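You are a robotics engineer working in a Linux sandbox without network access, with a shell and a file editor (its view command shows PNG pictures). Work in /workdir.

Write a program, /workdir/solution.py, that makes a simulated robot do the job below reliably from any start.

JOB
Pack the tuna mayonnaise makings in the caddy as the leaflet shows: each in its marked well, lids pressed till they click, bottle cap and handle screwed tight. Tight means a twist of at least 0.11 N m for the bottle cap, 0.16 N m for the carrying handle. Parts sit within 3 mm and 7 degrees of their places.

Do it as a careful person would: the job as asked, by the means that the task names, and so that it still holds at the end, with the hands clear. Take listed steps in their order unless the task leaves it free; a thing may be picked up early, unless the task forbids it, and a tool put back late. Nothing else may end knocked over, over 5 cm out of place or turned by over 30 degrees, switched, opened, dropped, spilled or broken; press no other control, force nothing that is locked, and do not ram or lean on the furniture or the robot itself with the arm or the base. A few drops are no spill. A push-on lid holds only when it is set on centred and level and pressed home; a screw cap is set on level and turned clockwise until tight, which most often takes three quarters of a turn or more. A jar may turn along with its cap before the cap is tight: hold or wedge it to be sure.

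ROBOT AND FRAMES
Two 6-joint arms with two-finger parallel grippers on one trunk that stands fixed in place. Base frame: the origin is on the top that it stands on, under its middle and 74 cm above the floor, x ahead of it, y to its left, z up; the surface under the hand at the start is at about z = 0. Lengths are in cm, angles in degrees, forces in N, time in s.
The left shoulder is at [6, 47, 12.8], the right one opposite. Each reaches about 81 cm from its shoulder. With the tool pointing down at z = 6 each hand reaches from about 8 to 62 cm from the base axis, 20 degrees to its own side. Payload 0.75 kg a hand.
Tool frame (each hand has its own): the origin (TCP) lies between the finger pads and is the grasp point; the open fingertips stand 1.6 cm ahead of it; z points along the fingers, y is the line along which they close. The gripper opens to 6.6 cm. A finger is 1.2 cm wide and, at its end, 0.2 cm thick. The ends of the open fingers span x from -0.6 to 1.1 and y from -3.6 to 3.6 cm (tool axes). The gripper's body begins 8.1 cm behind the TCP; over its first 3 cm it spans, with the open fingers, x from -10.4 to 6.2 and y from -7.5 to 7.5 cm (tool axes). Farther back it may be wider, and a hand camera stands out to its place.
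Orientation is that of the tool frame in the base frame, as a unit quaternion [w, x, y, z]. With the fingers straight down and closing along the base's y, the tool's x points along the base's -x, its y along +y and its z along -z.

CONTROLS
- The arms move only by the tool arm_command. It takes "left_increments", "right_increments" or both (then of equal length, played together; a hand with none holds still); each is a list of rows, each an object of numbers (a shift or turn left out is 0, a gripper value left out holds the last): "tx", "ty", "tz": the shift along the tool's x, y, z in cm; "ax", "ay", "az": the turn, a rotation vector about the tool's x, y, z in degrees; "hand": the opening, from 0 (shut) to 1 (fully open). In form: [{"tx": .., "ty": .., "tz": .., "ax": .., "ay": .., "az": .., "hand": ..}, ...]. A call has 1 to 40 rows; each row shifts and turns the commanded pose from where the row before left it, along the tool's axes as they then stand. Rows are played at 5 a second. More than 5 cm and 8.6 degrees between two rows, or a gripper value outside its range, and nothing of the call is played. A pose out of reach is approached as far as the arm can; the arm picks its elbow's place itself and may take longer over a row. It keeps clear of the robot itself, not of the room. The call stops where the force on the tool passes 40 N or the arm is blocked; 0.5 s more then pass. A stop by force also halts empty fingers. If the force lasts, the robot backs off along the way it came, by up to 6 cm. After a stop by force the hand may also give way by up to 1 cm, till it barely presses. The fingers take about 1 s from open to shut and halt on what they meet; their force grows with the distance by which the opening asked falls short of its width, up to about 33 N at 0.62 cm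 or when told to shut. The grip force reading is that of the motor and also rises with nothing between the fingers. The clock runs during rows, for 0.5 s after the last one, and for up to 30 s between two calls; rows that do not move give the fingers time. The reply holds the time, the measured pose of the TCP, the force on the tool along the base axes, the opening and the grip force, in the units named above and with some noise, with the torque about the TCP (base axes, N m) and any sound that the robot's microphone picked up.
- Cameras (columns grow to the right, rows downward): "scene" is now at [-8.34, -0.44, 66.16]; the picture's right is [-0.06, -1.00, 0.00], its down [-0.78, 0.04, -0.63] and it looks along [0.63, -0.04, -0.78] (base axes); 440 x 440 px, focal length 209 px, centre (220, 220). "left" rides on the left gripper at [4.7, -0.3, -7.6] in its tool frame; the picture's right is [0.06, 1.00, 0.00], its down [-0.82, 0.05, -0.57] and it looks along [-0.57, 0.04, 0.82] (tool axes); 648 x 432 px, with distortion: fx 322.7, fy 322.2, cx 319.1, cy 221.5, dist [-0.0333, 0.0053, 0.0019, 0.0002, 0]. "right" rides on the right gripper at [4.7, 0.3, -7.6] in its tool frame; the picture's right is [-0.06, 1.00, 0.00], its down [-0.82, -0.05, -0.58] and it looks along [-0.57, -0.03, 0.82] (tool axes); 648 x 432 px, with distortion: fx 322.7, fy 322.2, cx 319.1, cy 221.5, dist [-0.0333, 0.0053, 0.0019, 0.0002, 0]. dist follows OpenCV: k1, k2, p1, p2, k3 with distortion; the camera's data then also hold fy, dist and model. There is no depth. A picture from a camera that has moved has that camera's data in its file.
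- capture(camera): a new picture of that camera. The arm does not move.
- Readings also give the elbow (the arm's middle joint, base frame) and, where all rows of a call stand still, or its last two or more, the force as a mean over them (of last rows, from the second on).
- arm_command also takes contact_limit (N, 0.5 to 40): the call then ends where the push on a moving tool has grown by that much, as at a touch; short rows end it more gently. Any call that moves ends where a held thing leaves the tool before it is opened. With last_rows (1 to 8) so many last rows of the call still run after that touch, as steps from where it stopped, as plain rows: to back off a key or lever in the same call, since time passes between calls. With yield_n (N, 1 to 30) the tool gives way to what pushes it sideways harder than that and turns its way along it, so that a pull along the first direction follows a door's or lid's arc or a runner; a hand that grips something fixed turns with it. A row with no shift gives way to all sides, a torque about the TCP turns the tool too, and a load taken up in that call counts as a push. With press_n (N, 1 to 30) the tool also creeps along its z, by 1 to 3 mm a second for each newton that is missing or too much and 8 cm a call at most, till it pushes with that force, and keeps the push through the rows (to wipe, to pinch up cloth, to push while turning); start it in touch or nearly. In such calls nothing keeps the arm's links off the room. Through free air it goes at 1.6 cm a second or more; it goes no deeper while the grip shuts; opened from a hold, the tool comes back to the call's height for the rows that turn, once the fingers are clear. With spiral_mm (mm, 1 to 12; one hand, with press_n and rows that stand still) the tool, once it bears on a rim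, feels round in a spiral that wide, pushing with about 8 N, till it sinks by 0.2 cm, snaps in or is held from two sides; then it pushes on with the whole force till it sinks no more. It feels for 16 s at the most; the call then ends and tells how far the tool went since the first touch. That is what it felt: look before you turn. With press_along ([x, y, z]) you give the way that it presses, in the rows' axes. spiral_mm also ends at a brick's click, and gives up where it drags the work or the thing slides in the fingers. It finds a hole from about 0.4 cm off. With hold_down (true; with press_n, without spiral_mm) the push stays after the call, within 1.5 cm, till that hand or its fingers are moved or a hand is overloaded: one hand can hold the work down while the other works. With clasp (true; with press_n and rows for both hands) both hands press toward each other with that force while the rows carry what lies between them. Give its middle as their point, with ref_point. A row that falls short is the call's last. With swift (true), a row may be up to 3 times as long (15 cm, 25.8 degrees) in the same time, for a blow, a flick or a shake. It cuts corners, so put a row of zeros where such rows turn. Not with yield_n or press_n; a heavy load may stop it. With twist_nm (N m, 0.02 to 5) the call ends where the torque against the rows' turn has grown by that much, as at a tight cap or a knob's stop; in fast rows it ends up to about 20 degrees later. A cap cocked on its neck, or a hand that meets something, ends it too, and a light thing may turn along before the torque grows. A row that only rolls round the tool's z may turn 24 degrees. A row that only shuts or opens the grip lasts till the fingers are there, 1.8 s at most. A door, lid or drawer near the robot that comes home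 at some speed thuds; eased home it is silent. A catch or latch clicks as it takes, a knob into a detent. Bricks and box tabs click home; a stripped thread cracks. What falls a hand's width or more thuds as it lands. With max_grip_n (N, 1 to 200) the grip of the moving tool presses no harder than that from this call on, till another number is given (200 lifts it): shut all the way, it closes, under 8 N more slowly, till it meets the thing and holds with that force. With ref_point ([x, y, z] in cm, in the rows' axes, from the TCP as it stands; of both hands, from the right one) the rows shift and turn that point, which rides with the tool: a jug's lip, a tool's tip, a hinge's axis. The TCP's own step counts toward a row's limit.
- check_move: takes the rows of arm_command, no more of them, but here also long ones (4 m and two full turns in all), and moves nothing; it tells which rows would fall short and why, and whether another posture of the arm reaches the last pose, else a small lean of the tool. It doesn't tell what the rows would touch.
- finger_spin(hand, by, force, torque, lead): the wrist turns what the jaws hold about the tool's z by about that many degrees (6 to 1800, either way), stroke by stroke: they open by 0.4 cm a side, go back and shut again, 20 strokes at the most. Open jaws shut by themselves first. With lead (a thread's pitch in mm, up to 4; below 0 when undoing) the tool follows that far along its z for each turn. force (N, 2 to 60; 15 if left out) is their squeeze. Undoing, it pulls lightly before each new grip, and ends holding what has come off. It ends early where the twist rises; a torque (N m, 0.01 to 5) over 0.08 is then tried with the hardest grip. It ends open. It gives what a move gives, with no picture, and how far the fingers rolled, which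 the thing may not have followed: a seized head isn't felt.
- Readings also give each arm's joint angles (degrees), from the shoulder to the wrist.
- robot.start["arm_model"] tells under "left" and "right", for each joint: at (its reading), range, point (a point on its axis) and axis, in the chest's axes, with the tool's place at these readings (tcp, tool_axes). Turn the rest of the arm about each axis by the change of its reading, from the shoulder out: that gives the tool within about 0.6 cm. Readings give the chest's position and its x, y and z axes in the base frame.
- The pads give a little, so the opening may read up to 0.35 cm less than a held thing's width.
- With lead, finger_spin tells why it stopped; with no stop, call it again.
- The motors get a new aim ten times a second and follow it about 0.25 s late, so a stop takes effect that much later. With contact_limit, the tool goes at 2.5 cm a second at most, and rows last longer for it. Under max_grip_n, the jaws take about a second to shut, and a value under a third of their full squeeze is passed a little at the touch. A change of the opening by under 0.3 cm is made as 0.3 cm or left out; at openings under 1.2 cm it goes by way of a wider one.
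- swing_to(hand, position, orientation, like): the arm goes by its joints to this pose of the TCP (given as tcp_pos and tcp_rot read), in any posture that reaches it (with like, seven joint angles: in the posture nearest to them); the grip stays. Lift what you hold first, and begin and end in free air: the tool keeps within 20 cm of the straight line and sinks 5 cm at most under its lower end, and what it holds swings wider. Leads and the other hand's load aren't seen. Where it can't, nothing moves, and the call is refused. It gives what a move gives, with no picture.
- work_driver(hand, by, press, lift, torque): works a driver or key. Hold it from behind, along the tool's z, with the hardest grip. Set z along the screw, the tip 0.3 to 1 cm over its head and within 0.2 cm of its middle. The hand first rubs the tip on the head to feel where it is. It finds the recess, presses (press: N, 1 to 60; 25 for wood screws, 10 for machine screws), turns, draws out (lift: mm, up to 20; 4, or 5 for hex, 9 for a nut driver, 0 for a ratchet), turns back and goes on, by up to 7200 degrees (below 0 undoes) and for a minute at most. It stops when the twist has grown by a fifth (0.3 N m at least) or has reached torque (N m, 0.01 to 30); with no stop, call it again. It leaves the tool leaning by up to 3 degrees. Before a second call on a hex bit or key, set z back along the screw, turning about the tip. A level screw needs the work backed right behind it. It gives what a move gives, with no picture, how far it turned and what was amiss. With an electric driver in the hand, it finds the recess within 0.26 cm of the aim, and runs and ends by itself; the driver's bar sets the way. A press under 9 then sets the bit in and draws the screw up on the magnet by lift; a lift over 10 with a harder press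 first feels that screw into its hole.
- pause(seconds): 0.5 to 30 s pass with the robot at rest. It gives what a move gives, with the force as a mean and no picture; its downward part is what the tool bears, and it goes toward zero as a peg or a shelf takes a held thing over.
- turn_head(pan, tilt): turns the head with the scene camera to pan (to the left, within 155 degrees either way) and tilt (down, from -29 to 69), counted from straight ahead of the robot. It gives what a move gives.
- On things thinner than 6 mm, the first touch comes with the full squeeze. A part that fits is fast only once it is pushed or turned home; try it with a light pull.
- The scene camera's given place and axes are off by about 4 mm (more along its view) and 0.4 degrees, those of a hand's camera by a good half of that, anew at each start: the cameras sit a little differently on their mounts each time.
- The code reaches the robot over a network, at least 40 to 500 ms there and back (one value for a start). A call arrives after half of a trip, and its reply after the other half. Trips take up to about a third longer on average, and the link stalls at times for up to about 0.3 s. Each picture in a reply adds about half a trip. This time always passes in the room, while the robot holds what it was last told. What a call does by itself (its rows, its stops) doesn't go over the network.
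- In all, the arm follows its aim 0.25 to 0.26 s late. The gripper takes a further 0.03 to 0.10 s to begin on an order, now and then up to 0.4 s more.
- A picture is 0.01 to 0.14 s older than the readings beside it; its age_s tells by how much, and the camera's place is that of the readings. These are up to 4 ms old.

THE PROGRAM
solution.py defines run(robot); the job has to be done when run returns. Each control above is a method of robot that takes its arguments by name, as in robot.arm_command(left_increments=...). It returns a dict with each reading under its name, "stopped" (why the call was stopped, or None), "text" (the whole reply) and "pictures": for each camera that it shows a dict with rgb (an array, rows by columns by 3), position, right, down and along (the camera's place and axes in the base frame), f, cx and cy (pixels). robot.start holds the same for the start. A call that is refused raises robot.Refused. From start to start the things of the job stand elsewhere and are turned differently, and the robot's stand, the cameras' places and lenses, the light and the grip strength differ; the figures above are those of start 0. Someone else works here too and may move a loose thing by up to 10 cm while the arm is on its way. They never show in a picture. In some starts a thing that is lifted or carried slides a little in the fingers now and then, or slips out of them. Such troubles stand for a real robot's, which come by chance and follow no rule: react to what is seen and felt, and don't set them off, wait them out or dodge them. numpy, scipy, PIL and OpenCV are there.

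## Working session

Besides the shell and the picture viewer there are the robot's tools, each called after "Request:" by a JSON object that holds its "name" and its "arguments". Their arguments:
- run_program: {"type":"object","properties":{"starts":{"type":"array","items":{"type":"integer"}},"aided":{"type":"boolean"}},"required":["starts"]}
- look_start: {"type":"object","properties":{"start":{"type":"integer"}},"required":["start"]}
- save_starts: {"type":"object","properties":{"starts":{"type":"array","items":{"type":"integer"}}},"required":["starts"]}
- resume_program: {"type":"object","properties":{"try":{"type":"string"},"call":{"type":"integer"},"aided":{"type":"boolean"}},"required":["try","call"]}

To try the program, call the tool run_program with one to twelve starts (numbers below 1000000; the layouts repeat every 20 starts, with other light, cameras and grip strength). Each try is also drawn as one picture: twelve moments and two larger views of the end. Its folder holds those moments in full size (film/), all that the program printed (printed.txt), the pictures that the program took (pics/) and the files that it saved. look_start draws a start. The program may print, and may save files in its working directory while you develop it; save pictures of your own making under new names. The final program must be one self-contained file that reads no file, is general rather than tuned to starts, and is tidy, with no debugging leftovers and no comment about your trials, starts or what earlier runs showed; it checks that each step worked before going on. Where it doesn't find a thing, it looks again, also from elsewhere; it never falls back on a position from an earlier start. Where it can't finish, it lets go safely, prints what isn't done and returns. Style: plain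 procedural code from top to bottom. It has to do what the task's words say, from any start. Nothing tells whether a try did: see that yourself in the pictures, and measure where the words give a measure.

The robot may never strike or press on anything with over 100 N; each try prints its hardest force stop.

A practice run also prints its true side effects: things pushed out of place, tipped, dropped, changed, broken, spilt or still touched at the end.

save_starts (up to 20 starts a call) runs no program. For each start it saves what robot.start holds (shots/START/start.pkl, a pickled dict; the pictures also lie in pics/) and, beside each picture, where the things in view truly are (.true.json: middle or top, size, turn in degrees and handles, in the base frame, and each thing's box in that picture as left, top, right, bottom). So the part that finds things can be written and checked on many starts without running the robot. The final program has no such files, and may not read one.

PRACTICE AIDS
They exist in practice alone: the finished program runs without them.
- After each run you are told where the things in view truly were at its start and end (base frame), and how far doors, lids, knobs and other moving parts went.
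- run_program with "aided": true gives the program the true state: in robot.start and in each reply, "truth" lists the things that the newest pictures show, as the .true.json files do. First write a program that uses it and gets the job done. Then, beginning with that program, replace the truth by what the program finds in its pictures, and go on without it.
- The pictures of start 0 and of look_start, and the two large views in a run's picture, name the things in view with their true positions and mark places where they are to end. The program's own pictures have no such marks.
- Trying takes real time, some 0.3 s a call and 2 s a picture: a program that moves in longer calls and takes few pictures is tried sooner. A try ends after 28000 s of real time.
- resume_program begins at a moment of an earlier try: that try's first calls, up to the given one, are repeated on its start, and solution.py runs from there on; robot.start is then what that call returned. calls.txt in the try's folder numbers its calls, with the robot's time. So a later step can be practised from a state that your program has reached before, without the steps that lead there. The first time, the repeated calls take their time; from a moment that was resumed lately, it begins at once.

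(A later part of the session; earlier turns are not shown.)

```bash
cd /workdir && ls && wc -l src/*.py
```

```text
an1.py
an10.py
an11.py
an12.py
an13.py
an2.py
an3.py
an4.py
an5.py
an6.py
an7.py
an8.py
an9.py
build.sh
cal9.pkl
d1.py
d2.py
dev
ed.py
ev1.pkl
ev1.py
ev2.py
ev3.py
ev4.py
f1.txt
f2.txt
fit1.pkl
fit5.pkl
fit9.pkl
kin.py
lib.py
log.txt
mont.py
off.py
pics
plot.py
rep.py
runs
shapefit.py
shots
sight.pkl
solution.py
src
start0
v
vis.py
z1.py
z2.py
zoom.py
  100 src/10_head.py
   87 src/20_geometry.py
  118 src/30_motion.py
   71 src/40_pictures.py
  116 src/45_world.py
  125 src/50_edges.py
   87 src/52_parts.py
   72 src/55_travel.py
   93 src/60_calibrate.py
  132 src/65_seek.py
   79 src/70_plan.py
   95 src/72_look.py
  184 src/75_handle.py
  181 src/80_fitting.py
   80 src/90_run.py
 1620 total
```

```bash
cd /workdir && cat src/10_head.py src/20_geometry.py src/30_motion.py src/40_pictures.py src/45_world.py
```

```text
"""Packs the tuna mayonnaise caddy in the order of its leaflet.

The hands first calibrate themselves on the caddy's wells. Every part is then found in the hand
cameras' pictures, measured again in the grip, set in its place and checked there.
Lengths are in cm and angles in degrees. A pose is a 4 x 4 matrix; a part's frame has its origin
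in the middle of its foot and its z along its axis.
"""
import cv2
import numpy as np
from scipy import ndimage
from scipy.optimize import least_squares
from scipy.spatial.transform import Rotation

# The robot.
SIDE = {'left': -1.0, 'right': 1.0}
UPPER_ARM = np.array([6.0, 0.0, 30.0])
FOREARM = 30.0
WRIST_TO_TCP = 20.0
JOINT_LOW = np.array([-120.0, -85.0, 20.0, -100.0, -100.0, -166.0])
JOINT_HIGH = np.array([120.0, 66.0, 160.0, 100.0, 121.0, 166.0])
ELBOW_OUT = 6.5
HAND_OUT = 58.0
DEAD_BAND = np.array([0.17, 0.45, 0.27, 0.15, 0.08, 0.2])
FULL_OPENING = 6.6
PAD_X = 0.25
TIP_Z = 1.65
PINCH = np.array([PAD_X, 0.0, 1.2])
# Cuts through a finger: z, x from, x to, and y from, y to, counted from the gripping face.
FINGER = np.array([[TIP_Z, -0.3, 0.85, 0.0, 0.2], [0.0, -0.9, 1.3, 0.1, 0.95],
                   [-3.0, -2.0, 1.95, 0.3, 2.2], [-4.2, -2.4, 2.7, 0.4, 3.5],
                   [-6.5, -2.7, 2.8, 0.5, 3.6]])
# Boxes round the gripper's body: its rail, the camera, the bracket and the wrist (x from, x to,
# half width, z from, z to).
BODY = [(-3.4, 3.4, 7.5, -11.5, -7.8), (3.4, 6.2, 1.4, -10.0, -6.6), (-10.4, -3.4, 2.8, -14.0, -7.8),
        (-4.0, 4.0, 3.8, -24.0, -11.5)]

# The caddy, in a frame in the middle of its top, and the board that it stands on.
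CADDY_TOP = 4.2
CADDY_HALF = np.array([9.75, 13.0])
WELLS = {'mayonnaise': (5.95, 0.0), 'olive': (5.95, 8.5), 'cucumber': (-4.25, -8.5),
         'tuna': (-4.25, 0.0), 'tomato': (-4.25, 8.5)}
WELL_RING = 3.15
WELL_DEPTH = 1.8
BOTTLE_WELL = (5.95, -8.5)
BOTTLE_WELL_HALF = 2.5
STUD = (0.85, -4.25)
STUD_HEIGHT = 1.4
BOARD_TOP = 1.2
BOARD_MIDDLE = (4.25, 0.0)
BOARD_HALF = np.array([15.0, 40.0])
PEG = (15.45, -7.0)
PEG_TOP = 2.8
STAGE = [(-17.0, 3.0), (-17.0, -4.0), (-17.0, 10.0)]  # places on the table in front of the board
LEAFLET_FOOT = 21.0
LEAFLET_LEAN = 35.0
LEAFLET = (3.0, 21.5, 0.0, 0.0, 33.0)

# The parts as stacks of solids: half widths in x and y, corner radius, bottom and top.
SHAPES = {'pot': [(2.37, 2.37, 2.37, 0.16, 4.73)],
          'lid': [(2.8, 2.8, 2.8, 0.0, 1.13)],
          'cap': [(1.47, 1.47, 1.47, 0.22, 1.61)],
          'bottle': [(2.07, 2.07, 0.44, 0.35, 6.06), (1.5, 1.5, 1.5, 6.06, 7.0), (0.98, 0.98, 0.98, 7.0, 8.54)],
          'handle': [(0.85, 0.85, 0.85, 0.14, 1.7), (0.83, 0.83, 0.83, 1.7, 9.8),
                     (1.2, 1.2, 1.2, 9.8, 10.7), (1.56, 1.56, 1.56, 10.7, 12.86)]}
GRIP_HEIGHT = {'pot': 3.5, 'lid': 0.7, 'cap': 0.95, 'bottle': 4.6, 'handle': 11.6}
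SIDE_GRIP_HEIGHTS = {'pot': (1.2,), 'bottle': (2.2, 1.4), 'handle': (7.0, 8.3, 5.5, 4.0)}
HEIGHT = {'pot': 4.8, 'lid': 1.2, 'cap': 1.7, 'bottle': 8.5, 'handle': 13.0}
LYING = {'pot': (2.4, 90.0), 'bottle': (2.1, 90.0), 'handle': (1.27, 86.0)}  # middle's height and tilt
SQUEEZE = 30
POT_MOUTH = 2.18
LID_WINDOW = 1.9
LID_SEAT = 4.1
# For what is screwed on: its foot's height when set on and when tight, its pitch, and the twist to reach.
THREADS = {'cap': (7.8, 7.2, 0.3, 0.14), 'handle': (0.7, 0.2, 0.125, 0.19)}
LEMON = (3.48, 1.24, 0.93)  # its height on the bottle, half width and half height

# Colours as log(red / green) and log(blue / green).
WOOD = np.array([0.2, -0.33])
WELL_TINTS = {'olive': (0.55, 0.8), 'mayonnaise': (-0.8, 0.65), 'tomato': (1.1, 0.0),
              'tuna': (0.18, -1.2), 'cucumber': (-0.85, -0.65)}
TINTS = {'olive': (0.5, 0.7), 'mayonnaise': (-0.45, 0.6), 'tomato': (1.15, -0.15), 'tuna': (0.23, -1.6),
         'cucumber': (-0.55, -0.7), 'cap': (-0.55, -0.48), 'bottle': (0.1, -1.1), 'handle': (0.33, -0.27)}
# What gives a part away from afar: the mark's height, a blur, two radii between which the colour
# steps, and the least size of that step.
MARKS = {'pot': (2.4, 1.6, 0.0, 5.5, 0.08), 'cap': (1.0, 0.5, 0.0, 2.8, 0.2), 'bottle': (3.5, 0.3, 0.0, 2.0, 0.15),
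         'lid': (1.2, 0.2, 2.35, 1.1, 0.15), 'handle': (1.6, 0.4, 0.5, 2.6, 0.2)}

# Where the left hand looks for parts, the right one likewise on its side: place, yaw and lean.
SURVEY = [((-16, 14), 0, 5), ((-2, 28), 0, 5), ((10, 28), 0, 5), ((22, 28), 0, 5), ((16, 9), -75, 10), ((17, -1), -55, 22)]
SECOND_LOOKS = [((0, 3), -50, 12), ((14, 18), -20, 5), ((3, 19), -70, 5), ((15, 36), -60, 5), ((-6, 38), 40, 5),
                ((26, 33), 30, 10), ((15, 4), 0, 15), ((-16, 2), -60, 5), ((-16, 28), 0, 5), ((8, 46), 30, 10)]
CONVINCING = 0.55

STATE = {}
ARMS = {}
THINGS = {}


class Setback(Exception):
    """A step did not work out; the caller may look again and retry."""
# ---------------------------------------------------------------- poses and kinematics

def shift(x=0.0, y=0.0, z=0.0):
    pose = np.eye(4)
    pose[:3, 3] = x, y, z
    return pose


def turn(axis, angle):
    i, j = {'x': (1, 2), 'y': (2, 0), 'z': (0, 1)}[axis]
    pose = np.eye(4)
    pose[i, i] = pose[j, j] = np.cos(np.radians(angle))
    pose[j, i] = np.sin(np.radians(angle))
    pose[i, j] = -pose[j, i]
    return pose


def motion(step):
    """The pose made of a shift and a rotation vector."""
    pose = shift(*step[:3])
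    pose[:3, :3] = cv2.Rodrigues(np.radians(np.asarray(step[3:], float)))[0]
    return pose


def step_of(pose):
    return np.r_[pose[:3, 3], Rotation.from_matrix(pose[:3, :3]).as_rotvec(degrees=True)]


def inv(pose):
    return np.linalg.inv(pose)


def apply(pose, points):
    return np.asarray(points, float) @ pose[:3, :3].T + pose[:3, 3]


def unit(vectors):
    return vectors / np.maximum(np.linalg.norm(vectors, axis=-1, keepdims=True), 1e-9)


def wrap(angle, period=360.0):
    return (angle + period / 2) % period - period / 2


def heading(vector):
    return np.degrees(np.arctan2(vector[1], vector[0]))


def tilt(pose):
    return np.degrees(np.arccos(np.clip(pose[2, 2], -1, 1)))


def pointing_down(yaw, lean=0.0):
    """Tool axes with the camera facing along yaw and the fingers leaning that way."""
    return turn('z', yaw) @ turn('y', 180 - lean)


def forward(hand, q):
    side = SIDE[hand]
    return (shift(*ARMS[hand]['shoulder']) @ turn('z', side * q[0]) @ turn('y', q[1])
            @ shift(*UPPER_ARM) @ turn('y', q[2]) @ shift(z=FOREARM) @ turn('z', side * q[3])
            @ turn('y', q[4]) @ turn('z', side * q[5]) @ shift(z=WRIST_TO_TCP))


def inverse(hand, pose):
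    """Joint angles for a tool pose, elbow up and forearm unflipped; a straight arm if too far."""
    wrist = pose[:3, 3] - WRIST_TO_TCP * pose[:3, 2] - ARMS[hand]['shoulder']
    upper, span = np.linalg.norm(UPPER_ARM), np.linalg.norm(wrist)
    crook = heading(UPPER_ARM[::-2])
    slope = heading((wrist[2], np.hypot(wrist[0], wrist[1])))
    near, far = np.degrees(np.arccos(np.clip(
        [(upper ** 2 + span ** 2 - FOREARM ** 2) / (2 * upper * span),
         (FOREARM ** 2 + span ** 2 - upper ** 2) / (2 * FOREARM * span)], -1, 1)))
    rest = (turn('z', heading(wrist)) @ turn('y', slope + far)).T[:3, :3] @ pose[:3, :3]
    roll, pitch, spin = heading(rest[:2, 2]), tilt(rest), heading((-rest[2, 0], rest[2, 1]))
    if abs(roll) > 90:
        roll, pitch, spin = wrap(roll + 180), -pitch, wrap(spin + 180)
    side = SIDE[hand]
    return np.array([side * heading(wrist), slope - near - crook, near + far + crook,
                     side * roll, pitch, side * spin])


def joint_room(hand, pose):
    """Degrees by which the tightest joint stays inside its range, the elbow kept from swinging out."""
    q = inverse(hand, pose) - ARMS[hand]['offsets']
    elbow = turn('z', SIDE[hand] * q[0]) @ turn('y', q[1]) @ shift(*UPPER_ARM)
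    return min((q - JOINT_LOW).min(), (JOINT_HIGH - q).min(), 2 * (ELBOW_OUT + SIDE[hand] * elbow[1, 3]))
# ---------------------------------------------------------------- moving the arms

def call(control, **arguments):
    """Uses a control of the robot and keeps its readings."""
    try:
        reply = getattr(STATE['robot'], control)(**arguments)
    except STATE['robot'].Refused as refusal:
        raise Setback(f'{control} was refused: {refusal}')
    if 'left_tcp_pos' in reply:
        STATE['reading'] = reply
    STATE['sounds'] += [line for line in reply['text'].split('\n') if line.startswith('heard')]
    return reply


def other(hand):
    return 'left' if hand == 'right' else 'right'


def read_pose(hand):
    """The tool's pose as the motors report it."""
    w, x, y, z = STATE['reading'][hand + '_tcp_rot']
    pose = shift(*STATE['reading'][hand + '_tcp_pos'])
    pose[:3, :3] = Rotation.from_quat([x, y, z, w]).as_matrix()
    return pose


def read_joints(hand):
    return np.delete(np.array(STATE['reading'][hand + '_joint angles'], float), 2)


def corrected(hand, q, pose, offsets):
    """Where something on the hand truly is that the motors report at this pose."""
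    return forward(hand, q + offsets) @ inv(forward(hand, q)) @ pose


def tool_pose(hand):
    return corrected(hand, read_joints(hand), read_pose(hand), ARMS[hand]['offsets'])


def opening(hand):
    return STATE['reading'][hand + '_gripper_width']


def line(hand, start, end, stride=3.0):
    """Poses along a straight way; the tool spins the way round that its wrist allows."""
    change = SIDE[hand] * (inverse(hand, end) - inverse(hand, start))
    spin = change[0] - change[5]
    rest = step_of(inv(turn('z', spin) @ start) @ end)[3:]
    if np.linalg.norm(step_of(inv(start) @ end)[3:]) < np.linalg.norm(rest) and abs(spin) < 90:
        spin, rest = 0.0, step_of(inv(start) @ end)[3:]
    way = end[:3, 3] - start[:3, 3]
    count = int(max(np.linalg.norm(way) / stride, (abs(spin) + np.linalg.norm(rest)) / 7.0)) + 1
    poses = []
    for part in np.arange(1, count + 1) / count:
        pose = turn('z', spin * part) @ start @ motion(np.r_[0, 0, 0, rest * part])
        pose[:3, 3] = start[:3, 3] + way * part
        poses.append(pose)
    return poses


def follow(hand, poses):
    """Moves the tool through true poses. Each joint is led by its friction's dead band."""
    arm = ARMS[hand]
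    for first in range(0, len(poses), 40):
        q = inverse(hand, tool_pose(hand)) - arm['offsets']
        lead, rows = arm['lead'], []
        aim = forward(hand, q + lead)
        for pose in poses[first:first + 40]:
            goal = inverse(hand, pose) - arm['offsets']
            share = np.minimum(np.abs(goal - q) / 0.15, 1.0) ** 2
            lead = lead + share * (np.sign(goal - q) * DEAD_BAND - lead)
            q, last, aim = goal, aim, forward(hand, goal + lead)
            rows.append(dict(zip(('tx', 'ty', 'tz', 'ax', 'ay', 'az'), step_of(inv(last) @ aim).tolist())))
        reply = call('arm_command', **{hand + '_increments': rows})
        reached = inverse(hand, tool_pose(hand)) - arm['offsets']
        arm['lead'] = np.clip(q + lead - reached, -DEAD_BAND, DEAD_BAND) * (not reply['stopped'])
        if reply['stopped']:
            raise Setback(f'the {hand} hand was {reply["stopped"]}')


def move(hand, pose, stride=3.0):
    follow(hand, line(hand, tool_pose(hand), pose, stride))


def settle(hand, pose, within=0.1, point=(PAD_X, 0.0, 1.0), tries=12):
    """Nudges the tool until the given point on it is where it should be; its height matters least."""
    for attempt in range(tries):
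        now = tool_pose(hand)
        miss = apply(now, point) - apply(pose, point)
        slack = np.clip(miss[2], -within, 2 * within)
        left = max(np.hypot(miss[0], miss[1]), 0.6 * abs(miss[2] - slack),
                   0.06 * np.linalg.norm(step_of(inv(now) @ pose)[3:]))
        if left <= within * (1 + 0.08 * attempt):
            return
        move(hand, shift(z=slack) @ pose)


def set_opening(hand, width):
    """Opens or shuts the empty fingers and waits for them."""
    call('arm_command', **{hand + '_increments': [{'hand': float(np.clip(width / FULL_OPENING, 0, 1))}] * 3})


def squeeze(hand, force):
    call('arm_command', **{hand + '_increments': [{'hand': 0.0}] * 6}, max_grip_n=force)


def press(hand, force, rows=8, **options):
    """Pushes straight down with this force."""
    down = (-tool_pose(hand)[2, :3]).tolist()
    call('arm_command', **{hand + '_increments': [{}] * rows}, press_n=force, press_along=down, **options)


def roll(hand, angle, step, pitch=0.0, **options):
    """Turns the wrist, clockwise from above, and follows a thread; tells how far, and if it was stopped."""
    count, before = int(abs(angle) / step) + 1, read_joints(hand)[5]
    row = {'az': angle / count, 'tz': pitch * angle / 360 / count}
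    reply = call('arm_command', **{hand + '_increments': [row] * count}, **options)
    return SIDE[hand] * (read_joints(hand)[5] - before), bool(reply['stopped'])
# ---------------------------------------------------------------- pictures

def make_view(picture, hand=None):
    """A picture with what the searches need: colour features, a mask and the camera's pose."""
    reported = shift(*picture['position'])
    axes = np.array([picture['right'], picture['down'], picture['along']], float).T
    reported[:3, :3] = Rotation.from_matrix(axes).as_matrix()
    image = cv2.GaussianBlur(picture['rgb'].astype(np.float32), (0, 0), 0.6)
    logs = np.log(image + 8)
    view = {'hand': hand, 'image': image, 'reported': reported, 'camera': reported,
            'colour': np.dstack([logs.mean(2), logs[..., 0] - logs[..., 1], logs[..., 2] - logs[..., 1]]),
            'focal': np.array([picture['f'], picture.get('fy', picture['f'])], float),
            'centre': np.array([picture['cx'], picture['cy']], float) - 0.5,
            'lens': np.array(picture.get('dist', np.zeros(5)), float),
            'free': np.ones(image.shape[:2], np.float32)}
    if hand:
        view.update(joints=read_joints(hand), on_tool=inv(read_pose(hand)) @ reported, opening=opening(hand))
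        place_camera(view)
    return view


def place_camera(view):
    """Puts the view's camera where the calibration says, and masks the fingers."""
    arm = ARMS[view['hand']]
    view['camera'] = corrected(view['hand'], view['joints'], view['reported'], arm['offsets']) @ motion(arm['mount'])
    view['tool'] = view['camera'] @ inv(view['on_tool'] @ motion(arm['mount']))
    hidden = np.zeros(view['free'].shape, np.uint8)
    for side in (-1, 1):
        cuts = [[(x, side * (view['opening'] / 2 + y), z) for x in (x0, x1) for y in (y0, y1)]
                for z, x0, x1, y0, y1 in FINGER]
        for near, far in zip(cuts, cuts[1:]):
            corners = project(view, apply(view['tool'], near + far))
            cv2.fillConvexPoly(hidden, cv2.convexHull(np.round(corners).astype(np.int32)), 1)
    view['free'] = 1 - cv2.dilate(hidden, np.ones((7, 7), np.uint8)).astype(np.float32)


def photograph(camera):
    picture = call('capture', camera=camera)['pictures'][camera]
    return make_view(picture, camera if camera in SIDE else None)


def project(view, points):
    """Pixels of points in the base frame."""
    local = (np.asarray(points, float) - view['camera'][:3, 3]) @ view['camera'][:3, :3]
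    depth = np.maximum(local[..., 2], 0.2)
    x, y = local[..., 0] / depth, local[..., 1] / depth
    k1, k2, p1, p2, k3 = view['lens']
    r2 = np.minimum(x * x + y * y, 3.0)
    gain = 1 + r2 * (k1 + r2 * (k2 + r2 * k3))
    bent = np.stack([x * gain + 2 * p1 * x * y + p2 * (r2 + 2 * x * x),
                     y * gain + p1 * (r2 + 2 * y * y) + 2 * p2 * x * y], -1)
    return np.clip(bent * view['focal'] + view['centre'], -5000, 5000)


def on_level(view, pixels, z):
    """The points at height z that these pixels show."""
    matrix = np.diag(np.r_[view['focal'], 1.0])
    matrix[:2, 2] = view['centre']
    flat = cv2.undistortPoints(np.asarray(pixels, float).reshape(-1, 1, 2), matrix, view['lens']).reshape(-1, 2)
    rays = np.c_[flat, np.ones(len(flat))] @ view['camera'][:3, :3].T
    eye = view['camera'][:3, 3]
    return eye + rays * ((z - eye[2]) / np.minimum(rays[:, 2], -1e-3))[:, None]


def sample(layer, pixels):
    """Values of a picture layer at pixels of any shape; zero outside the picture."""
    flat = np.asarray(pixels, np.float32).reshape(-1, 2)
    padded = np.zeros(((len(flat) // 1000 + 1) * 1000, 2), np.float32)
    padded[:len(flat)] = flat
    values = cv2.remap(layer, padded.reshape(-1, 1000, 2), None, cv2.INTER_LINEAR)
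    return values.reshape(len(padded), -1)[:len(flat)].reshape(np.shape(pixels)[:-1] + layer.shape[2:])
# ---------------------------------------------------------------- what stands where

def solids(without=(), moved=(None, None)):
    """All known solids but the named ones, with one part moved: their names, frames and sizes."""
    caddy, table = STATE['caddy'], STATE['table']
    listed = [('table', table, (200, 200, 0, -10, 0)),
              ('board', table @ shift(*BOARD_MIDDLE), (*BOARD_HALF, 0, -1, BOARD_TOP)),
              ('caddy', caddy, (*CADDY_HALF, 0.3, -CADDY_TOP, 0)),
              ('stud', caddy @ shift(*STUD), (0.6, 0.6, 0.6, -1, STUD_HEIGHT)),
              ('peg', table @ shift(*PEG), (0.35, 0.35, 0.35, 0, PEG_TOP)),
              ('leaflet', table @ shift(LEAFLET_FOOT) @ turn('y', LEAFLET_LEAN) @ shift(3), LEAFLET),
              ('mast', np.eye(4), (3.0, 3.0, 3.0, 0, 70)), ('mast', np.eye(4), (6.0, 6.0, 6.0, 0, 2))]
    for name, thing in THINGS.items():
        pose = moved[1] if name == moved[0] else pose_of(name)
        listed += [(name, pose, solid) for solid in SHAPES[thing['kind']] if pose is not None]
    for hand in SIDE:
        tool = tool_pose(hand)
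        listed += [('wall', shift(y=SIDE[hand] * (HAND_OUT + 20)), (200, 20, 0, 0, 200))]
        listed += [(hand, tool @ shift((x0 + x1) / 2), ((x1 - x0) / 2, half, 0, z0, z1)) for x0, x1, half, z0, z1 in BODY]
        listed += [(hand, tool @ shift(PAD_X, side * (opening(hand) / 2 + half)), (wide, half, 0, z0, z1))
                   for side in (-1, 1) for wide, half, z0, z1 in ((1.0, 0.45, -0.5, TIP_Z), (2.3, 1.3, -7.8, -0.5))]
    names, frames, sizes = zip(*(solid for solid in listed if solid[0] not in without))
    return np.array(names), inv(np.array(frames)).astype(np.float32), np.array(sizes, np.float32)


def holder(name):
    return next((hand for hand, arm in ARMS.items() if arm['held'] == name), None)


def pose_of(name):
    """Where a part is; None if that is not known."""
    hand, thing = holder(name), THINGS[name]
    if hand:
        return tool_pose(hand) @ ARMS[hand]['grip']
    return STATE['caddy'] @ thing['pose'] if thing['packed'] else thing['pose']


def set_pose(name, pose, packed=False):
    """Notes where a part rests; what is packed goes along with the caddy."""
    THINGS[name].update(pose=inv(STATE['caddy']) @ pose if packed else pose, packed=packed)


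def middle_of(kind, pose):
    return apply(pose, (0, 0, HEIGHT[kind] / 2))


def lying_pose(kind, place, direction):
    """The pose of a part that lies on its side at this place."""
    height, slope = LYING[kind]
    return shift(*place) @ shift(z=height) @ turn('z', direction) @ turn('y', slope) @ shift(z=-HEIGHT[kind] / 2)


def distances(points, world):
    """How far each point is outside each solid: an array of solids by points."""
    _, frames, sizes = world
    x, y, z = (frames[:, :3, :3] @ np.asarray(points, np.float32).T + frames[:, :3, 3:]).transpose(1, 0, 2)
    half_x, half_y, corner, low, high = sizes.T[:, :, None]

    def joined(a, b):
        return np.hypot(np.maximum(a, 0), np.maximum(b, 0)) + np.minimum(np.maximum(a, b), 0)

    return joined(joined(np.abs(x) - half_x + corner, np.abs(y) - half_y + corner) - corner,
                  np.maximum(low - z, z - high))


def in_sight_of(view, points, moved=(None, None)):
    """Which of these points no solid hides from the view's camera."""
    rays = view['camera'][:3, 3] - points
    steps = np.r_[0.3, 0.6, np.arange(1.0, 14.0, 0.7)]
    along = points[:, None] + unit(rays)[:, None] * steps[:, None]
    world = solids(('table', 'board', 'leaflet', 'wall', 'mast', 'left', 'right'), moved)
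    depth = distances(along.reshape(-1, 3), world).min(0).reshape(len(points), len(steps))
    central = -unit(rays) @ view['camera'][:3, 2] > 0.55
    return central & (depth > np.interp(steps, (0.3, 2.0, 4.0), (-0.1, -0.05, 0.15))).all(1)


def perimeter(solid, spacing):
    """Points round a solid's cross-section, and their outward normals."""
    half_x, half_y, corner = solid[:3]
    points, normals = [], []
    for quarter, signs in enumerate(np.array([[1, 1], [-1, 1], [-1, -1], [1, -1]])):
        middle = signs * (half_x - corner, half_y - corner)
        count = max(3, int(corner * np.pi / 2 / spacing))
        angles = (quarter + (np.arange(count) + 0.5) / count) * np.pi / 2
        normals += list(np.c_[np.cos(angles), np.sin(angles)])
        points += list(middle + corner * np.array(normals[-count:]))
        ahead = np.round([-np.sin(quarter * np.pi / 2), np.cos(quarter * np.pi / 2)])
        onward = np.array([-ahead[1], ahead[0]])
        for length in np.arange(spacing / 2, -2 * middle @ onward, spacing):
            points.append(middle + corner * ahead + length * onward)
            normals.append(ahead)
    return np.pad(points, ((0, 0), (0, 1))), np.pad(normals, ((0, 0), (0, 1)))


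def skin(kind):
    """Points on a part's surface."""
    return np.vstack([perimeter(solid, 1.2)[0] + (0, 0, z) for solid in SHAPES[kind]
                      for z in np.linspace(solid[3], solid[4], 2 + int((solid[4] - solid[3]) / 1.6))])


def hand_points(width):
    """Points on the gripper at this opening."""
    points = []
    for z in (TIP_Z, 1.1, 0.5, 0.0, -0.8, -1.6, -2.4, -3.3, -4.2, -5.4, -6.5):
        x0, x1, y0, y1 = (np.interp(-z, -FINGER[:, 0], column) for column in FINGER[:, 1:].T)
        points += [(x, side * (width / 2 + y), z) for side in (-1, 1) for y in (y0, y1)
                   for x in np.linspace(x0, x1, 3)]
    for x0, x1, half, z0, z1 in BODY:
        xs, ys, zs = (np.linspace(a, b, 2 + int((b - a) / 2.3)) for a, b in ((x0, x1), (-half, half), (z0, z1)))
        points += [(x, y, z) for x in xs for y in ys for z in zs if x in (x0, x1) or abs(y) == half or z == z1]
    return np.array(points)


def room(points, world):
    """The least distance from these points to any solid."""
    return float(distances(points.reshape(-1, 3), world).min())
```

```bash
cd /workdir && cat src/50_edges.py src/52_parts.py src/55_travel.py src/60_calibrate.py
```

```text
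# ---------------------------------------------------------------- fitting outlines to pictures
# An outline is an array with a row for each edge point: its place, the edge's direction, the
# direction to the edge's outer side, and the weights of brightness and the two colour features
# that make the inner side score higher than the outer (all zero: any change of colour will do).

ANY = (0.0, 0.0, 0.0)
BRIGHT = (1.5, 0.0, 0.0)


def edge_rows(points, along, outward, contrast):
    return np.hstack([np.broadcast_to(np.asarray(part, float), np.shape(points))
                      for part in (points, along, outward, contrast)])


def circle(radius, z, contrast, middle=(0.0, 0.0), count=48):
    angles = np.linspace(0, 2 * np.pi, count, endpoint=False)
    radial = np.c_[np.cos(angles), np.sin(angles), np.zeros(count)]
    return edge_rows(np.r_[middle, z] + radius * radial, np.cross([0, 0, 1], radial), radial, contrast)


def segment(start, end, outward, contrast, spacing=0.35):
    start, end = np.asarray(start, float), np.asarray(end, float)
    count = max(2, int(np.linalg.norm(end - start) / spacing))
    points = start + ((np.arange(count) + 0.5) / count)[:, None] * (end - start)
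    return edge_rows(points, unit(end - start), outward, contrast)


def rectangle(half, z, contrast, middle=(0.0, 0.0), spacing=0.35):
    sides = []
    for outward in np.array([[1, 0, 0], [0, 1, 0], [-1, 0, 0], [0, -1, 0]]):
        mid = np.r_[middle, z] + outward * np.r_[half, 0]
        run_on = 0.88 * np.cross([0, 0, 1], outward) * np.r_[half, 0]
        sides.append(segment(mid - run_on, mid + run_on, outward, contrast, spacing))
    return np.vstack(sides)


def tint_contrast(tint, ground=0.0):
    difference = np.asarray(tint) - ground
    return np.r_[0.0, difference / (difference @ difference)]


def edge_pixels(view, pose, outline):
    """Pixels of the outline's points, and the unit normals to their outer side."""
    pixels = project(view, apply(pose, outline[:, :3]))
    along = project(view, apply(pose, outline[:, :3] + 0.01 * outline[:, 3:6])) - pixels
    outward = project(view, apply(pose, outline[:, :3] + 0.01 * outline[:, 6:9])) - pixels
    normals = unit(np.c_[along[:, 1], -along[:, 0]])
    return pixels, normals * np.where((normals * outward).sum(1) < 0, -1, 1)[:, None]


def step_strength(steps, contrast):
    """How well changes of the colour features, inner less outer, answer to the expected ones."""
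    unsigned = np.linalg.norm(steps * [1.5, 2.5, 2.5], axis=-1)
    return np.where(np.abs(contrast).sum(-1) > 0, (steps * contrast).sum(-1), unsigned)


def trace(view, pose, outline, reach):
    """Seeks each point's edge across the outline: its pixel and normal, if found and if in sight."""
    pixels, normals = edge_pixels(view, pose, outline)
    across = np.arange(-reach - 3, reach + 3.01, 0.5)
    track = pixels[:, None] + across[:, None] * normals[:, None]
    free = ndimage.binary_erosion(sample(view['free'], track) > 0.99, np.ones((1, 9)))
    slope = -2 * ndimage.gaussian_filter1d(sample(view['colour'], track), 2, axis=1, order=1, mode='nearest')
    strength = step_strength(slope, outline[:, None, 9:]) * free
    best = (np.minimum(strength, 0.3) * (1 - 0.6 * (across / (reach + 3)) ** 2) + 0.05 * strength).argmax(1)
    rows = np.arange(len(outline))
    change = np.linalg.norm(ndimage.gaussian_filter1d(sample(view['image'], track), 1.5, axis=1, order=1,
                                                      mode='nearest'), axis=2)
    near = np.clip(best[:, None] + np.arange(-3, 4), 1, len(across) - 2)
    peak = near[rows, change[rows[:, None], near].argmax(1)]
    before, top, after = (change[rows, peak + k] for k in (-1, 0, 1))
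    found = (strength[rows, best] > 0.035) & (top >= before) & (top >= after)
    place = across[peak] + 0.25 * np.clip((before - after) / np.minimum(before - 2 * top + after, -1e-6), -2, 2)
    return pixels + place[:, None] * normals, normals, found, free[:, len(across) // 2]


def fit(views, pose, outline_for, spread, reaches=(8, 4, 3), about=None):
    """Moves a pose until its outline lies on the pictures' edges.

    spread tells how far the pose may be off along and about its own axes, or those of the frame
    about. The result holds the pose, the count and share of the visible points that agree, and
    the covariance of the move."""
    about = pose if about is None else about
    inside = inv(about) @ pose
    spread = np.maximum(np.asarray(spread, float), 1e-3)
    step, agree, visible, covariance = np.zeros(6), 0, 0, np.diag(spread ** 2)
    for reach in reaches:
        marks, visible, now = [], 0, about @ motion(step) @ inside
        for view in views:
            outline = outline_for(view, now)
            if len(outline):
                pixels, normals, found, in_sight = trace(view, now, outline, reach)
                found &= in_sight
                marks.append((view, outline[found, :3], pixels[found], normals[found]))
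                visible += in_sight.sum()

        def misses(trial):
            moved = about @ motion(trial) @ inside
            return np.concatenate([np.zeros(0)] + [((project(seen, apply(moved, points)) - at) * across).sum(1)
                                                   for seen, points, at, across in marks])

        for _ in range(5):
            miss = misses(step)
            slopes = np.array([misses(step + nudge) - miss for nudge in 1e-3 * np.eye(6)]).T / 1e-3
            weights = 1 / (1 + (miss / (0.22 * reach)) ** 2) ** 1.5 / 2.0
            covariance = inv(slopes.T @ (slopes * weights[:, None]) + np.diag(spread ** -2.0))
            step = step - covariance @ (slopes.T @ (weights * miss) + step / spread ** 2)
        agree = int((np.abs(misses(step)) < 1.2).sum())
    return {'pose': about @ motion(step) @ inside, 'agree': agree, 'share': agree / max(visible, 1),
            'covariance': covariance}


def scan(view, pose, outline, shifts, gap=3.0):
    """Scores the outline at the pose moved by each of these shifts in the base frame."""
    _, normals = edge_pixels(view, pose, outline)
    pixels = project(view, apply(pose, outline[:, :3]) + shifts[:, None])
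    inner, outer = pixels - gap * normals, pixels + gap * normals
    free = (sample(view['free'], inner) > 0.99) & (sample(view['free'], outer) > 0.99)
    strength = step_strength(sample(view['colour'], inner) - sample(view['colour'], outer), outline[:, 9:])
    return (np.clip(strength, -0.7, 0.7) * free).mean(1) / 0.7


def level_shifts(reach, spacing):
    steps = np.arange(-reach, reach + 1e-6, spacing)
    return np.array([(x, y, 0.0) for x in steps for y in steps])
# ---------------------------------------------------------------- the parts' outlines

def solid_outline(solid, eye, rim, crease=None, ends=(True, True), spacing=0.3):
    """The silhouette of a solid seen from the eye, and the crease round the end that faces it."""
    low, high = solid[3:]
    points, normals = perimeter(solid, spacing)
    facing = ((eye - points) * normals).sum(1) > 0
    up = np.array([0.0, 0.0, 1.0])
    rows = []
    for z, outward, seen, wanted in ((low, -up, eye[2] < low, ends[0]), (high, up, eye[2] > high, ends[1])):
        along = np.cross(up, normals)
        if wanted:
            rows.append(edge_rows(points + z * up, along, normals + outward, rim)[facing != seen])
        if wanted and seen and crease is not None:
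            rows.append(edge_rows(points + z * up, along, normals - outward, crease)[facing])
    points, normals = perimeter(solid, 0.05)
    facing = ((eye - points) * normals).sum(1) > 0
    for k in np.flatnonzero(facing != np.roll(facing, 1)):
        rows.append(segment(points[k] + low * up, points[k] + high * up, normals[k], rim, spacing))
    return np.vstack([np.zeros((0, 12))] + rows)


def lemon_outline(eye):
    """The lemons on the faces of the bottle that are turned to the eye."""
    angles = np.linspace(0, 2 * np.pi, 28, endpoint=False)
    angles = angles[np.abs(np.sin(angles)) > 0.3]
    cos, sin, zero = np.cos(angles), np.sin(angles), 0 * angles
    middle = np.array([SHAPES['bottle'][0][0], 0.0, LEMON[0]])
    face = edge_rows(middle + np.c_[zero, LEMON[1] * cos, LEMON[2] * sin], np.c_[zero, -LEMON[1] * sin, LEMON[2] * cos],
                     np.c_[zero, cos, sin], tint_contrast(TINTS['bottle']))
    rows = [np.zeros((0, 12))]
    for quarter in (turn('z', angle)[:3, :3] for angle in range(0, 360, 90)):
        if unit(eye - quarter @ middle) @ quarter[:, 0] > 0.2:
            rows.append(np.hstack([face[:, k:k + 3] @ quarter.T for k in (0, 3, 6)] + [face[:, 9:]]))
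    return np.vstack(rows)


def part_outline(name, eye):
    """The edges that a part shows to an eye at this place in the part's frame."""
    kind = THINGS[name]['kind']
    shape = SHAPES[kind]
    coloured = tint_contrast(TINTS[name]) if name in TINTS else ANY
    if kind == 'pot':
        mouth = circle(POT_MOUTH, shape[0][4], ANY, count=44)
        mouth = mouth[(mouth[:, 6:9] @ unit(eye * (1, 1, 0)) > -0.3) & (eye[2] > shape[0][4])]
        return np.vstack([solid_outline(shape[0], eye, coloured), mouth])
    if kind == 'lid':
        window = circle(LID_WINDOW, shape[0][4] * (eye[2] > 0), np.negative(BRIGHT), count=36)
        return np.vstack([solid_outline(shape[0], eye, ANY, BRIGHT), window])
    if kind == 'cap':
        return solid_outline(shape[0], eye, coloured, spacing=0.2)
    if kind == 'bottle':
        return np.vstack([solid_outline(shape[0], eye, ANY), lemon_outline(eye),
                          solid_outline(shape[2], eye, ANY, ANY, ends=(False, True), spacing=0.2)])
    points, normals = perimeter(shape[0], 0.15)
    collar = edge_rows(points + (0, 0, shape[0][4]), np.cross((0, 0, 1), normals), (0, 0, -1), coloured)
    return np.vstack([solid_outline(shape[0], eye, ANY, ends=(True, False), spacing=0.2),
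                      collar[(unit(eye - collar[:, :3]) * normals).sum(1) > 0.3],
                      solid_outline(shape[1], eye, coloured, ends=(False, False)),
                      solid_outline(shape[3], eye, coloured, ends=(False, True), spacing=0.2)])


def visible_outline(view, name, pose):
    """The part's edges that nothing hides, less those that have a well of their own colour behind them."""
    outline = part_outline(name, apply(inv(pose), view['camera'][:3, 3]))
    points = apply(pose, outline[:, :3])
    keep = in_sight_of(view, points, (name, pose))
    if name in WELLS:
        behind = apply(inv(STATE['caddy']), on_level(view, project(view, points), CADDY_TOP))
        keep &= (np.linalg.norm(behind[:, :2] - WELLS[name], axis=1) > WELL_RING + 0.25) | ~outline[:, 9:].any(1)
    return outline[keep]


def fit_part(name, views, pose, spread, reaches=(8, 4, 3), about=None):
    return fit(views, pose, lambda view, trial: visible_outline(view, name, trial), spread, reaches, about)


def confirm(name, view, pose, rivals, spread, about):
    """Fits the part where it should be, unless the picture speaks clearly for one of the rival poses."""
    result = fit_part(name, [view], pose, 0.3 * np.array(spread), (5, 3, 3), about)
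    if result['share'] < 0.85:
        rival = max((fit_part(name, [view], start, spread, (14, 8, 4, 3), about) for start in [pose] + rivals),
                    key=lambda trial: trial['share'])
        if rival['share'] > result['share'] + 0.1:
            result = rival
    STATE['last'] = result
    return result
# ---------------------------------------------------------------- travelling

def within_reach(hand, pose):
    """The pose, drawn toward the shoulder and leant as far as the arm's length and its wrist ask for."""
    for _ in range(100):
        q, inward = inverse(hand, pose) - ARMS[hand]['offsets'], unit(ARMS[hand]['shoulder'][:2] - pose[:2, 3])
        if q[2] < JOINT_LOW[2] + 4:
            pose = shift(*(0.25 * inward)) @ pose
        elif q[4] > JOINT_HIGH[4] - 2:
            pose = shift(*pose[:3, 3]) @ motion([0, 0, 0, -inward[1], inward[0], 0]) @ shift(*-pose[:3, 3]) @ pose
        else:
            break
    return pose


def raised(hand, pose, height):
    return within_reach(hand, shift(z=height) @ pose)


def gap_along(hand, poses):
    """How near the hand and its load come to anything at these poses."""
    arm, points = ARMS[hand], hand_points(opening(hand))
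    if arm['held']:
        points = np.vstack([points, apply(arm['grip'], skin(THINGS[arm['held']]['kind']))])
    return room(np.array([apply(pose, points) for pose in poses]), solids((hand, arm['held'])))


def route(hand, goal, stride):
    """The lowest way up, across and down to the goal that is clear; None if there is none."""
    start = tool_pose(hand)
    ends = min(gap_along(hand, [start, goal]), 0.6) - 0.3
    lowest, best = max(start[2, 3], goal[2, 3]), (0.4, None)
    for level in np.arange(lowest, max(lowest + 1, 38), 1.5):
        up, over = (raised(hand, pose, level - pose[2, 3]) for pose in (start, goal))
        legs = [[within_reach(hand, pose) for pose in line(hand, a, b, step)]
                for a, b, step in ((start, up, 1.5), (up, over, stride), (over, goal, 1.5))]
        gap = gap_along(hand, legs[1])
        if (gap > best[0] and gap_along(hand, legs[0] + legs[2]) > ends
                and min(joint_room(hand, pose) for pose in legs[1] + [goal]) > 0):
            best = (gap, sum((leg + leg[-1:] * (len(leg) > 1) for leg in legs), []))
        if best[0] > 2.0:
            break
    return best[1]


def swing(hand, start, goal):
    """Pitches the hand between two poses in its arm's plane, which leads safely through a straight wrist."""
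    poses = line(hand, start, goal)
    if gap_along(hand, poses) < 0.5:
        raise Setback(f'the {hand} hand has no room to turn')
    follow(hand, poses)


def travel(hand, goal, required=True):
    """Takes the hand to the goal over whatever stands between."""
    poses = route(hand, goal, 2.2 if ARMS[hand]['held'] else 3.2)
    if poses is None and required:
        raise Setback(f'the {hand} hand has no clear way')
    if poses is not None:
        follow(hand, poses)
    return poses is not None


def parking_pose(hand):
    return shift(30, -42 * SIDE[hand], 25) @ pointing_down(0)


def park(hand):
    """Takes the hand out of the other's way."""
    place = parking_pose(hand)
    if np.linalg.norm(tool_pose(hand)[:3, 3] - place[:3, 3]) > 3:
        travel(hand, place)
# ---------------------------------------------------------------- finding the caddy and calibrating

def well_outline(count=48):
    return np.vstack([circle(WELL_RING, 0.0, tint_contrast(WELL_TINTS[name], WOOD), place, count)
                      for name, place in WELLS.items()])


def caddy_outline(view, pose):
    outline = np.vstack([well_outline(), rectangle(CADDY_HALF, 0.0, (1.2, 0, 0), spacing=0.7),
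                         rectangle([BOTTLE_WELL_HALF] * 2, 0.065, (0.0, -1.3, 2.2), BOTTLE_WELL)])
    return outline[in_sight_of(view, apply(pose, outline[:, :3]))]


def locate_caddy():
    """Finds the caddy roughly with the scene camera."""
    for attempt in range(3):
        if attempt:
            call('turn_head', pan=25.0 * (-1) ** attempt, tilt=50.0)
        view = photograph('scene')
        shifts, best = level_shifts(24, 0.8), (0.0, None)
        for yaw in range(-180, 180, 8):
            pose = shift(34, 0, CADDY_TOP) @ turn('z', yaw)
            scores = scan(view, pose, well_outline(8), shifts, gap=2.0)
            if scores.max() > best[0]:
                best = (scores.max(), shift(*shifts[scores.argmax()]) @ pose)
        if best[0] > 0.4:
            pose = fit([view], best[1], lambda *_: well_outline(24), (1, 1, 0, 0, 0, 6), (3, 2))['pose']
            return STATE.update(caddy=pose, table=pose @ shift(z=-CADDY_TOP))
    raise Setback('the caddy was not found')


def sight_caddy(view, reach):
    """The caddy's pose as this picture shows it, sought within reach of where it is expected."""
    pose, shifts, best = STATE['caddy'], level_shifts(reach, 0.3), (-1.0, None)
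    for yaw in ((-4, 0, 4) if reach > 1 else (0,)):
        scores = scan(view, pose @ turn('z', yaw), well_outline(24), shifts, gap=5.0)
        if scores.max() > best[0]:
            best = (scores.max(), shift(*shifts[scores.argmax()]) @ pose @ turn('z', yaw))
    result = fit([view], best[1], caddy_outline, (2, 2, 2, 5, 5, 5), (14, 8, 5, 3, 3))
    return result if result['share'] > 0.75 and result['agree'] > 130 else None


def solve_calibration(sightings):
    """Joint offsets, camera mounts and the caddy's pose that explain all sightings of the caddy."""
    start = STATE['caddy']
    spread = np.r_[[1.0, 1.0, 1.0, 3.0, 2.0, 3.0, 0.3, 0.3, 0.3, 0.3, 0.3, 0.3] * 2, 2.0, 2.0, 5.0]

    def caddy_at(values):
        return start @ motion([values[24], values[25], 0, 0, 0, values[26]])

    def misses(values):
        parts = [values / spread]
        for view, in_camera, weights in sightings:
            own = values[:12] if view['hand'] == 'left' else values[12:24]
            camera = corrected(view['hand'], view['joints'], view['reported'], own[:6]) @ motion(own[6:])
            parts.append(weights @ step_of(inv(camera @ in_camera) @ caddy_at(values)))
        return np.concatenate(parts)

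    values = least_squares(misses, np.zeros(27), loss='soft_l1', f_scale=3.0, max_nfev=25).x
    for hand, own in (('left', values[:12]), ('right', values[12:24])):
        ARMS[hand].update(offsets=own[:6], mount=own[6:])
    STATE.update(caddy=caddy_at(values), table=caddy_at(values) @ shift(z=-CADDY_TOP))


def viewpoint(target, distance, yaw, lean=0.0, slant=0.0):
    """A tool pose from which the camera sees the target in the open part of its picture."""
    pose = pointing_down(yaw, lean) @ turn('x', slant)
    return shift(*target) @ pose @ shift(-4.7 + 0.33 * distance, 0, 7.6 - 0.94 * distance)


def calibrate():
    """Shows each hand the caddy from several sides and learns how its readings are off."""
    sightings = []
    for hand, side in SIDE.items():
        count = 0
        for distance, yaw, lean, slant in ((26, 20, 5, 0), (22, -55, 0, 12), (18, -10, 18, -8), (20, 45, 28, 0),
                                           (18, 110, 12, 8), (22, 150, -5, -14), (17, 60, -6, 0), (27, 70, 16, 6),
                                           (24, 0, 12, 0), (24, 90, 20, 0), (20, 35, 10, 0)):
            pose = viewpoint(STATE['caddy'][:3, 3], distance, side * yaw, lean, side * slant)
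            if count >= 8 or not travel(hand, within_reach(hand, pose), required=False):
                continue
            view = photograph(hand)
            result = sight_caddy(view, 0.9) if count >= 2 else None
            result = result or sight_caddy(view, 4.0)
            if result:
                floor = np.diag([0.03, 0.03, 0.03, 0.07, 0.07, 0.07]) ** 2
                weights = np.linalg.cholesky(inv(0.1 * result['covariance'] + floor)).T
                sightings.append((view, inv(view['camera']) @ result['pose'], weights))
                solve_calibration(sightings)
                count += 1
        if count < 5:
            raise Setback(f'the {hand} hand could not be calibrated on the caddy')
        park(hand)
```

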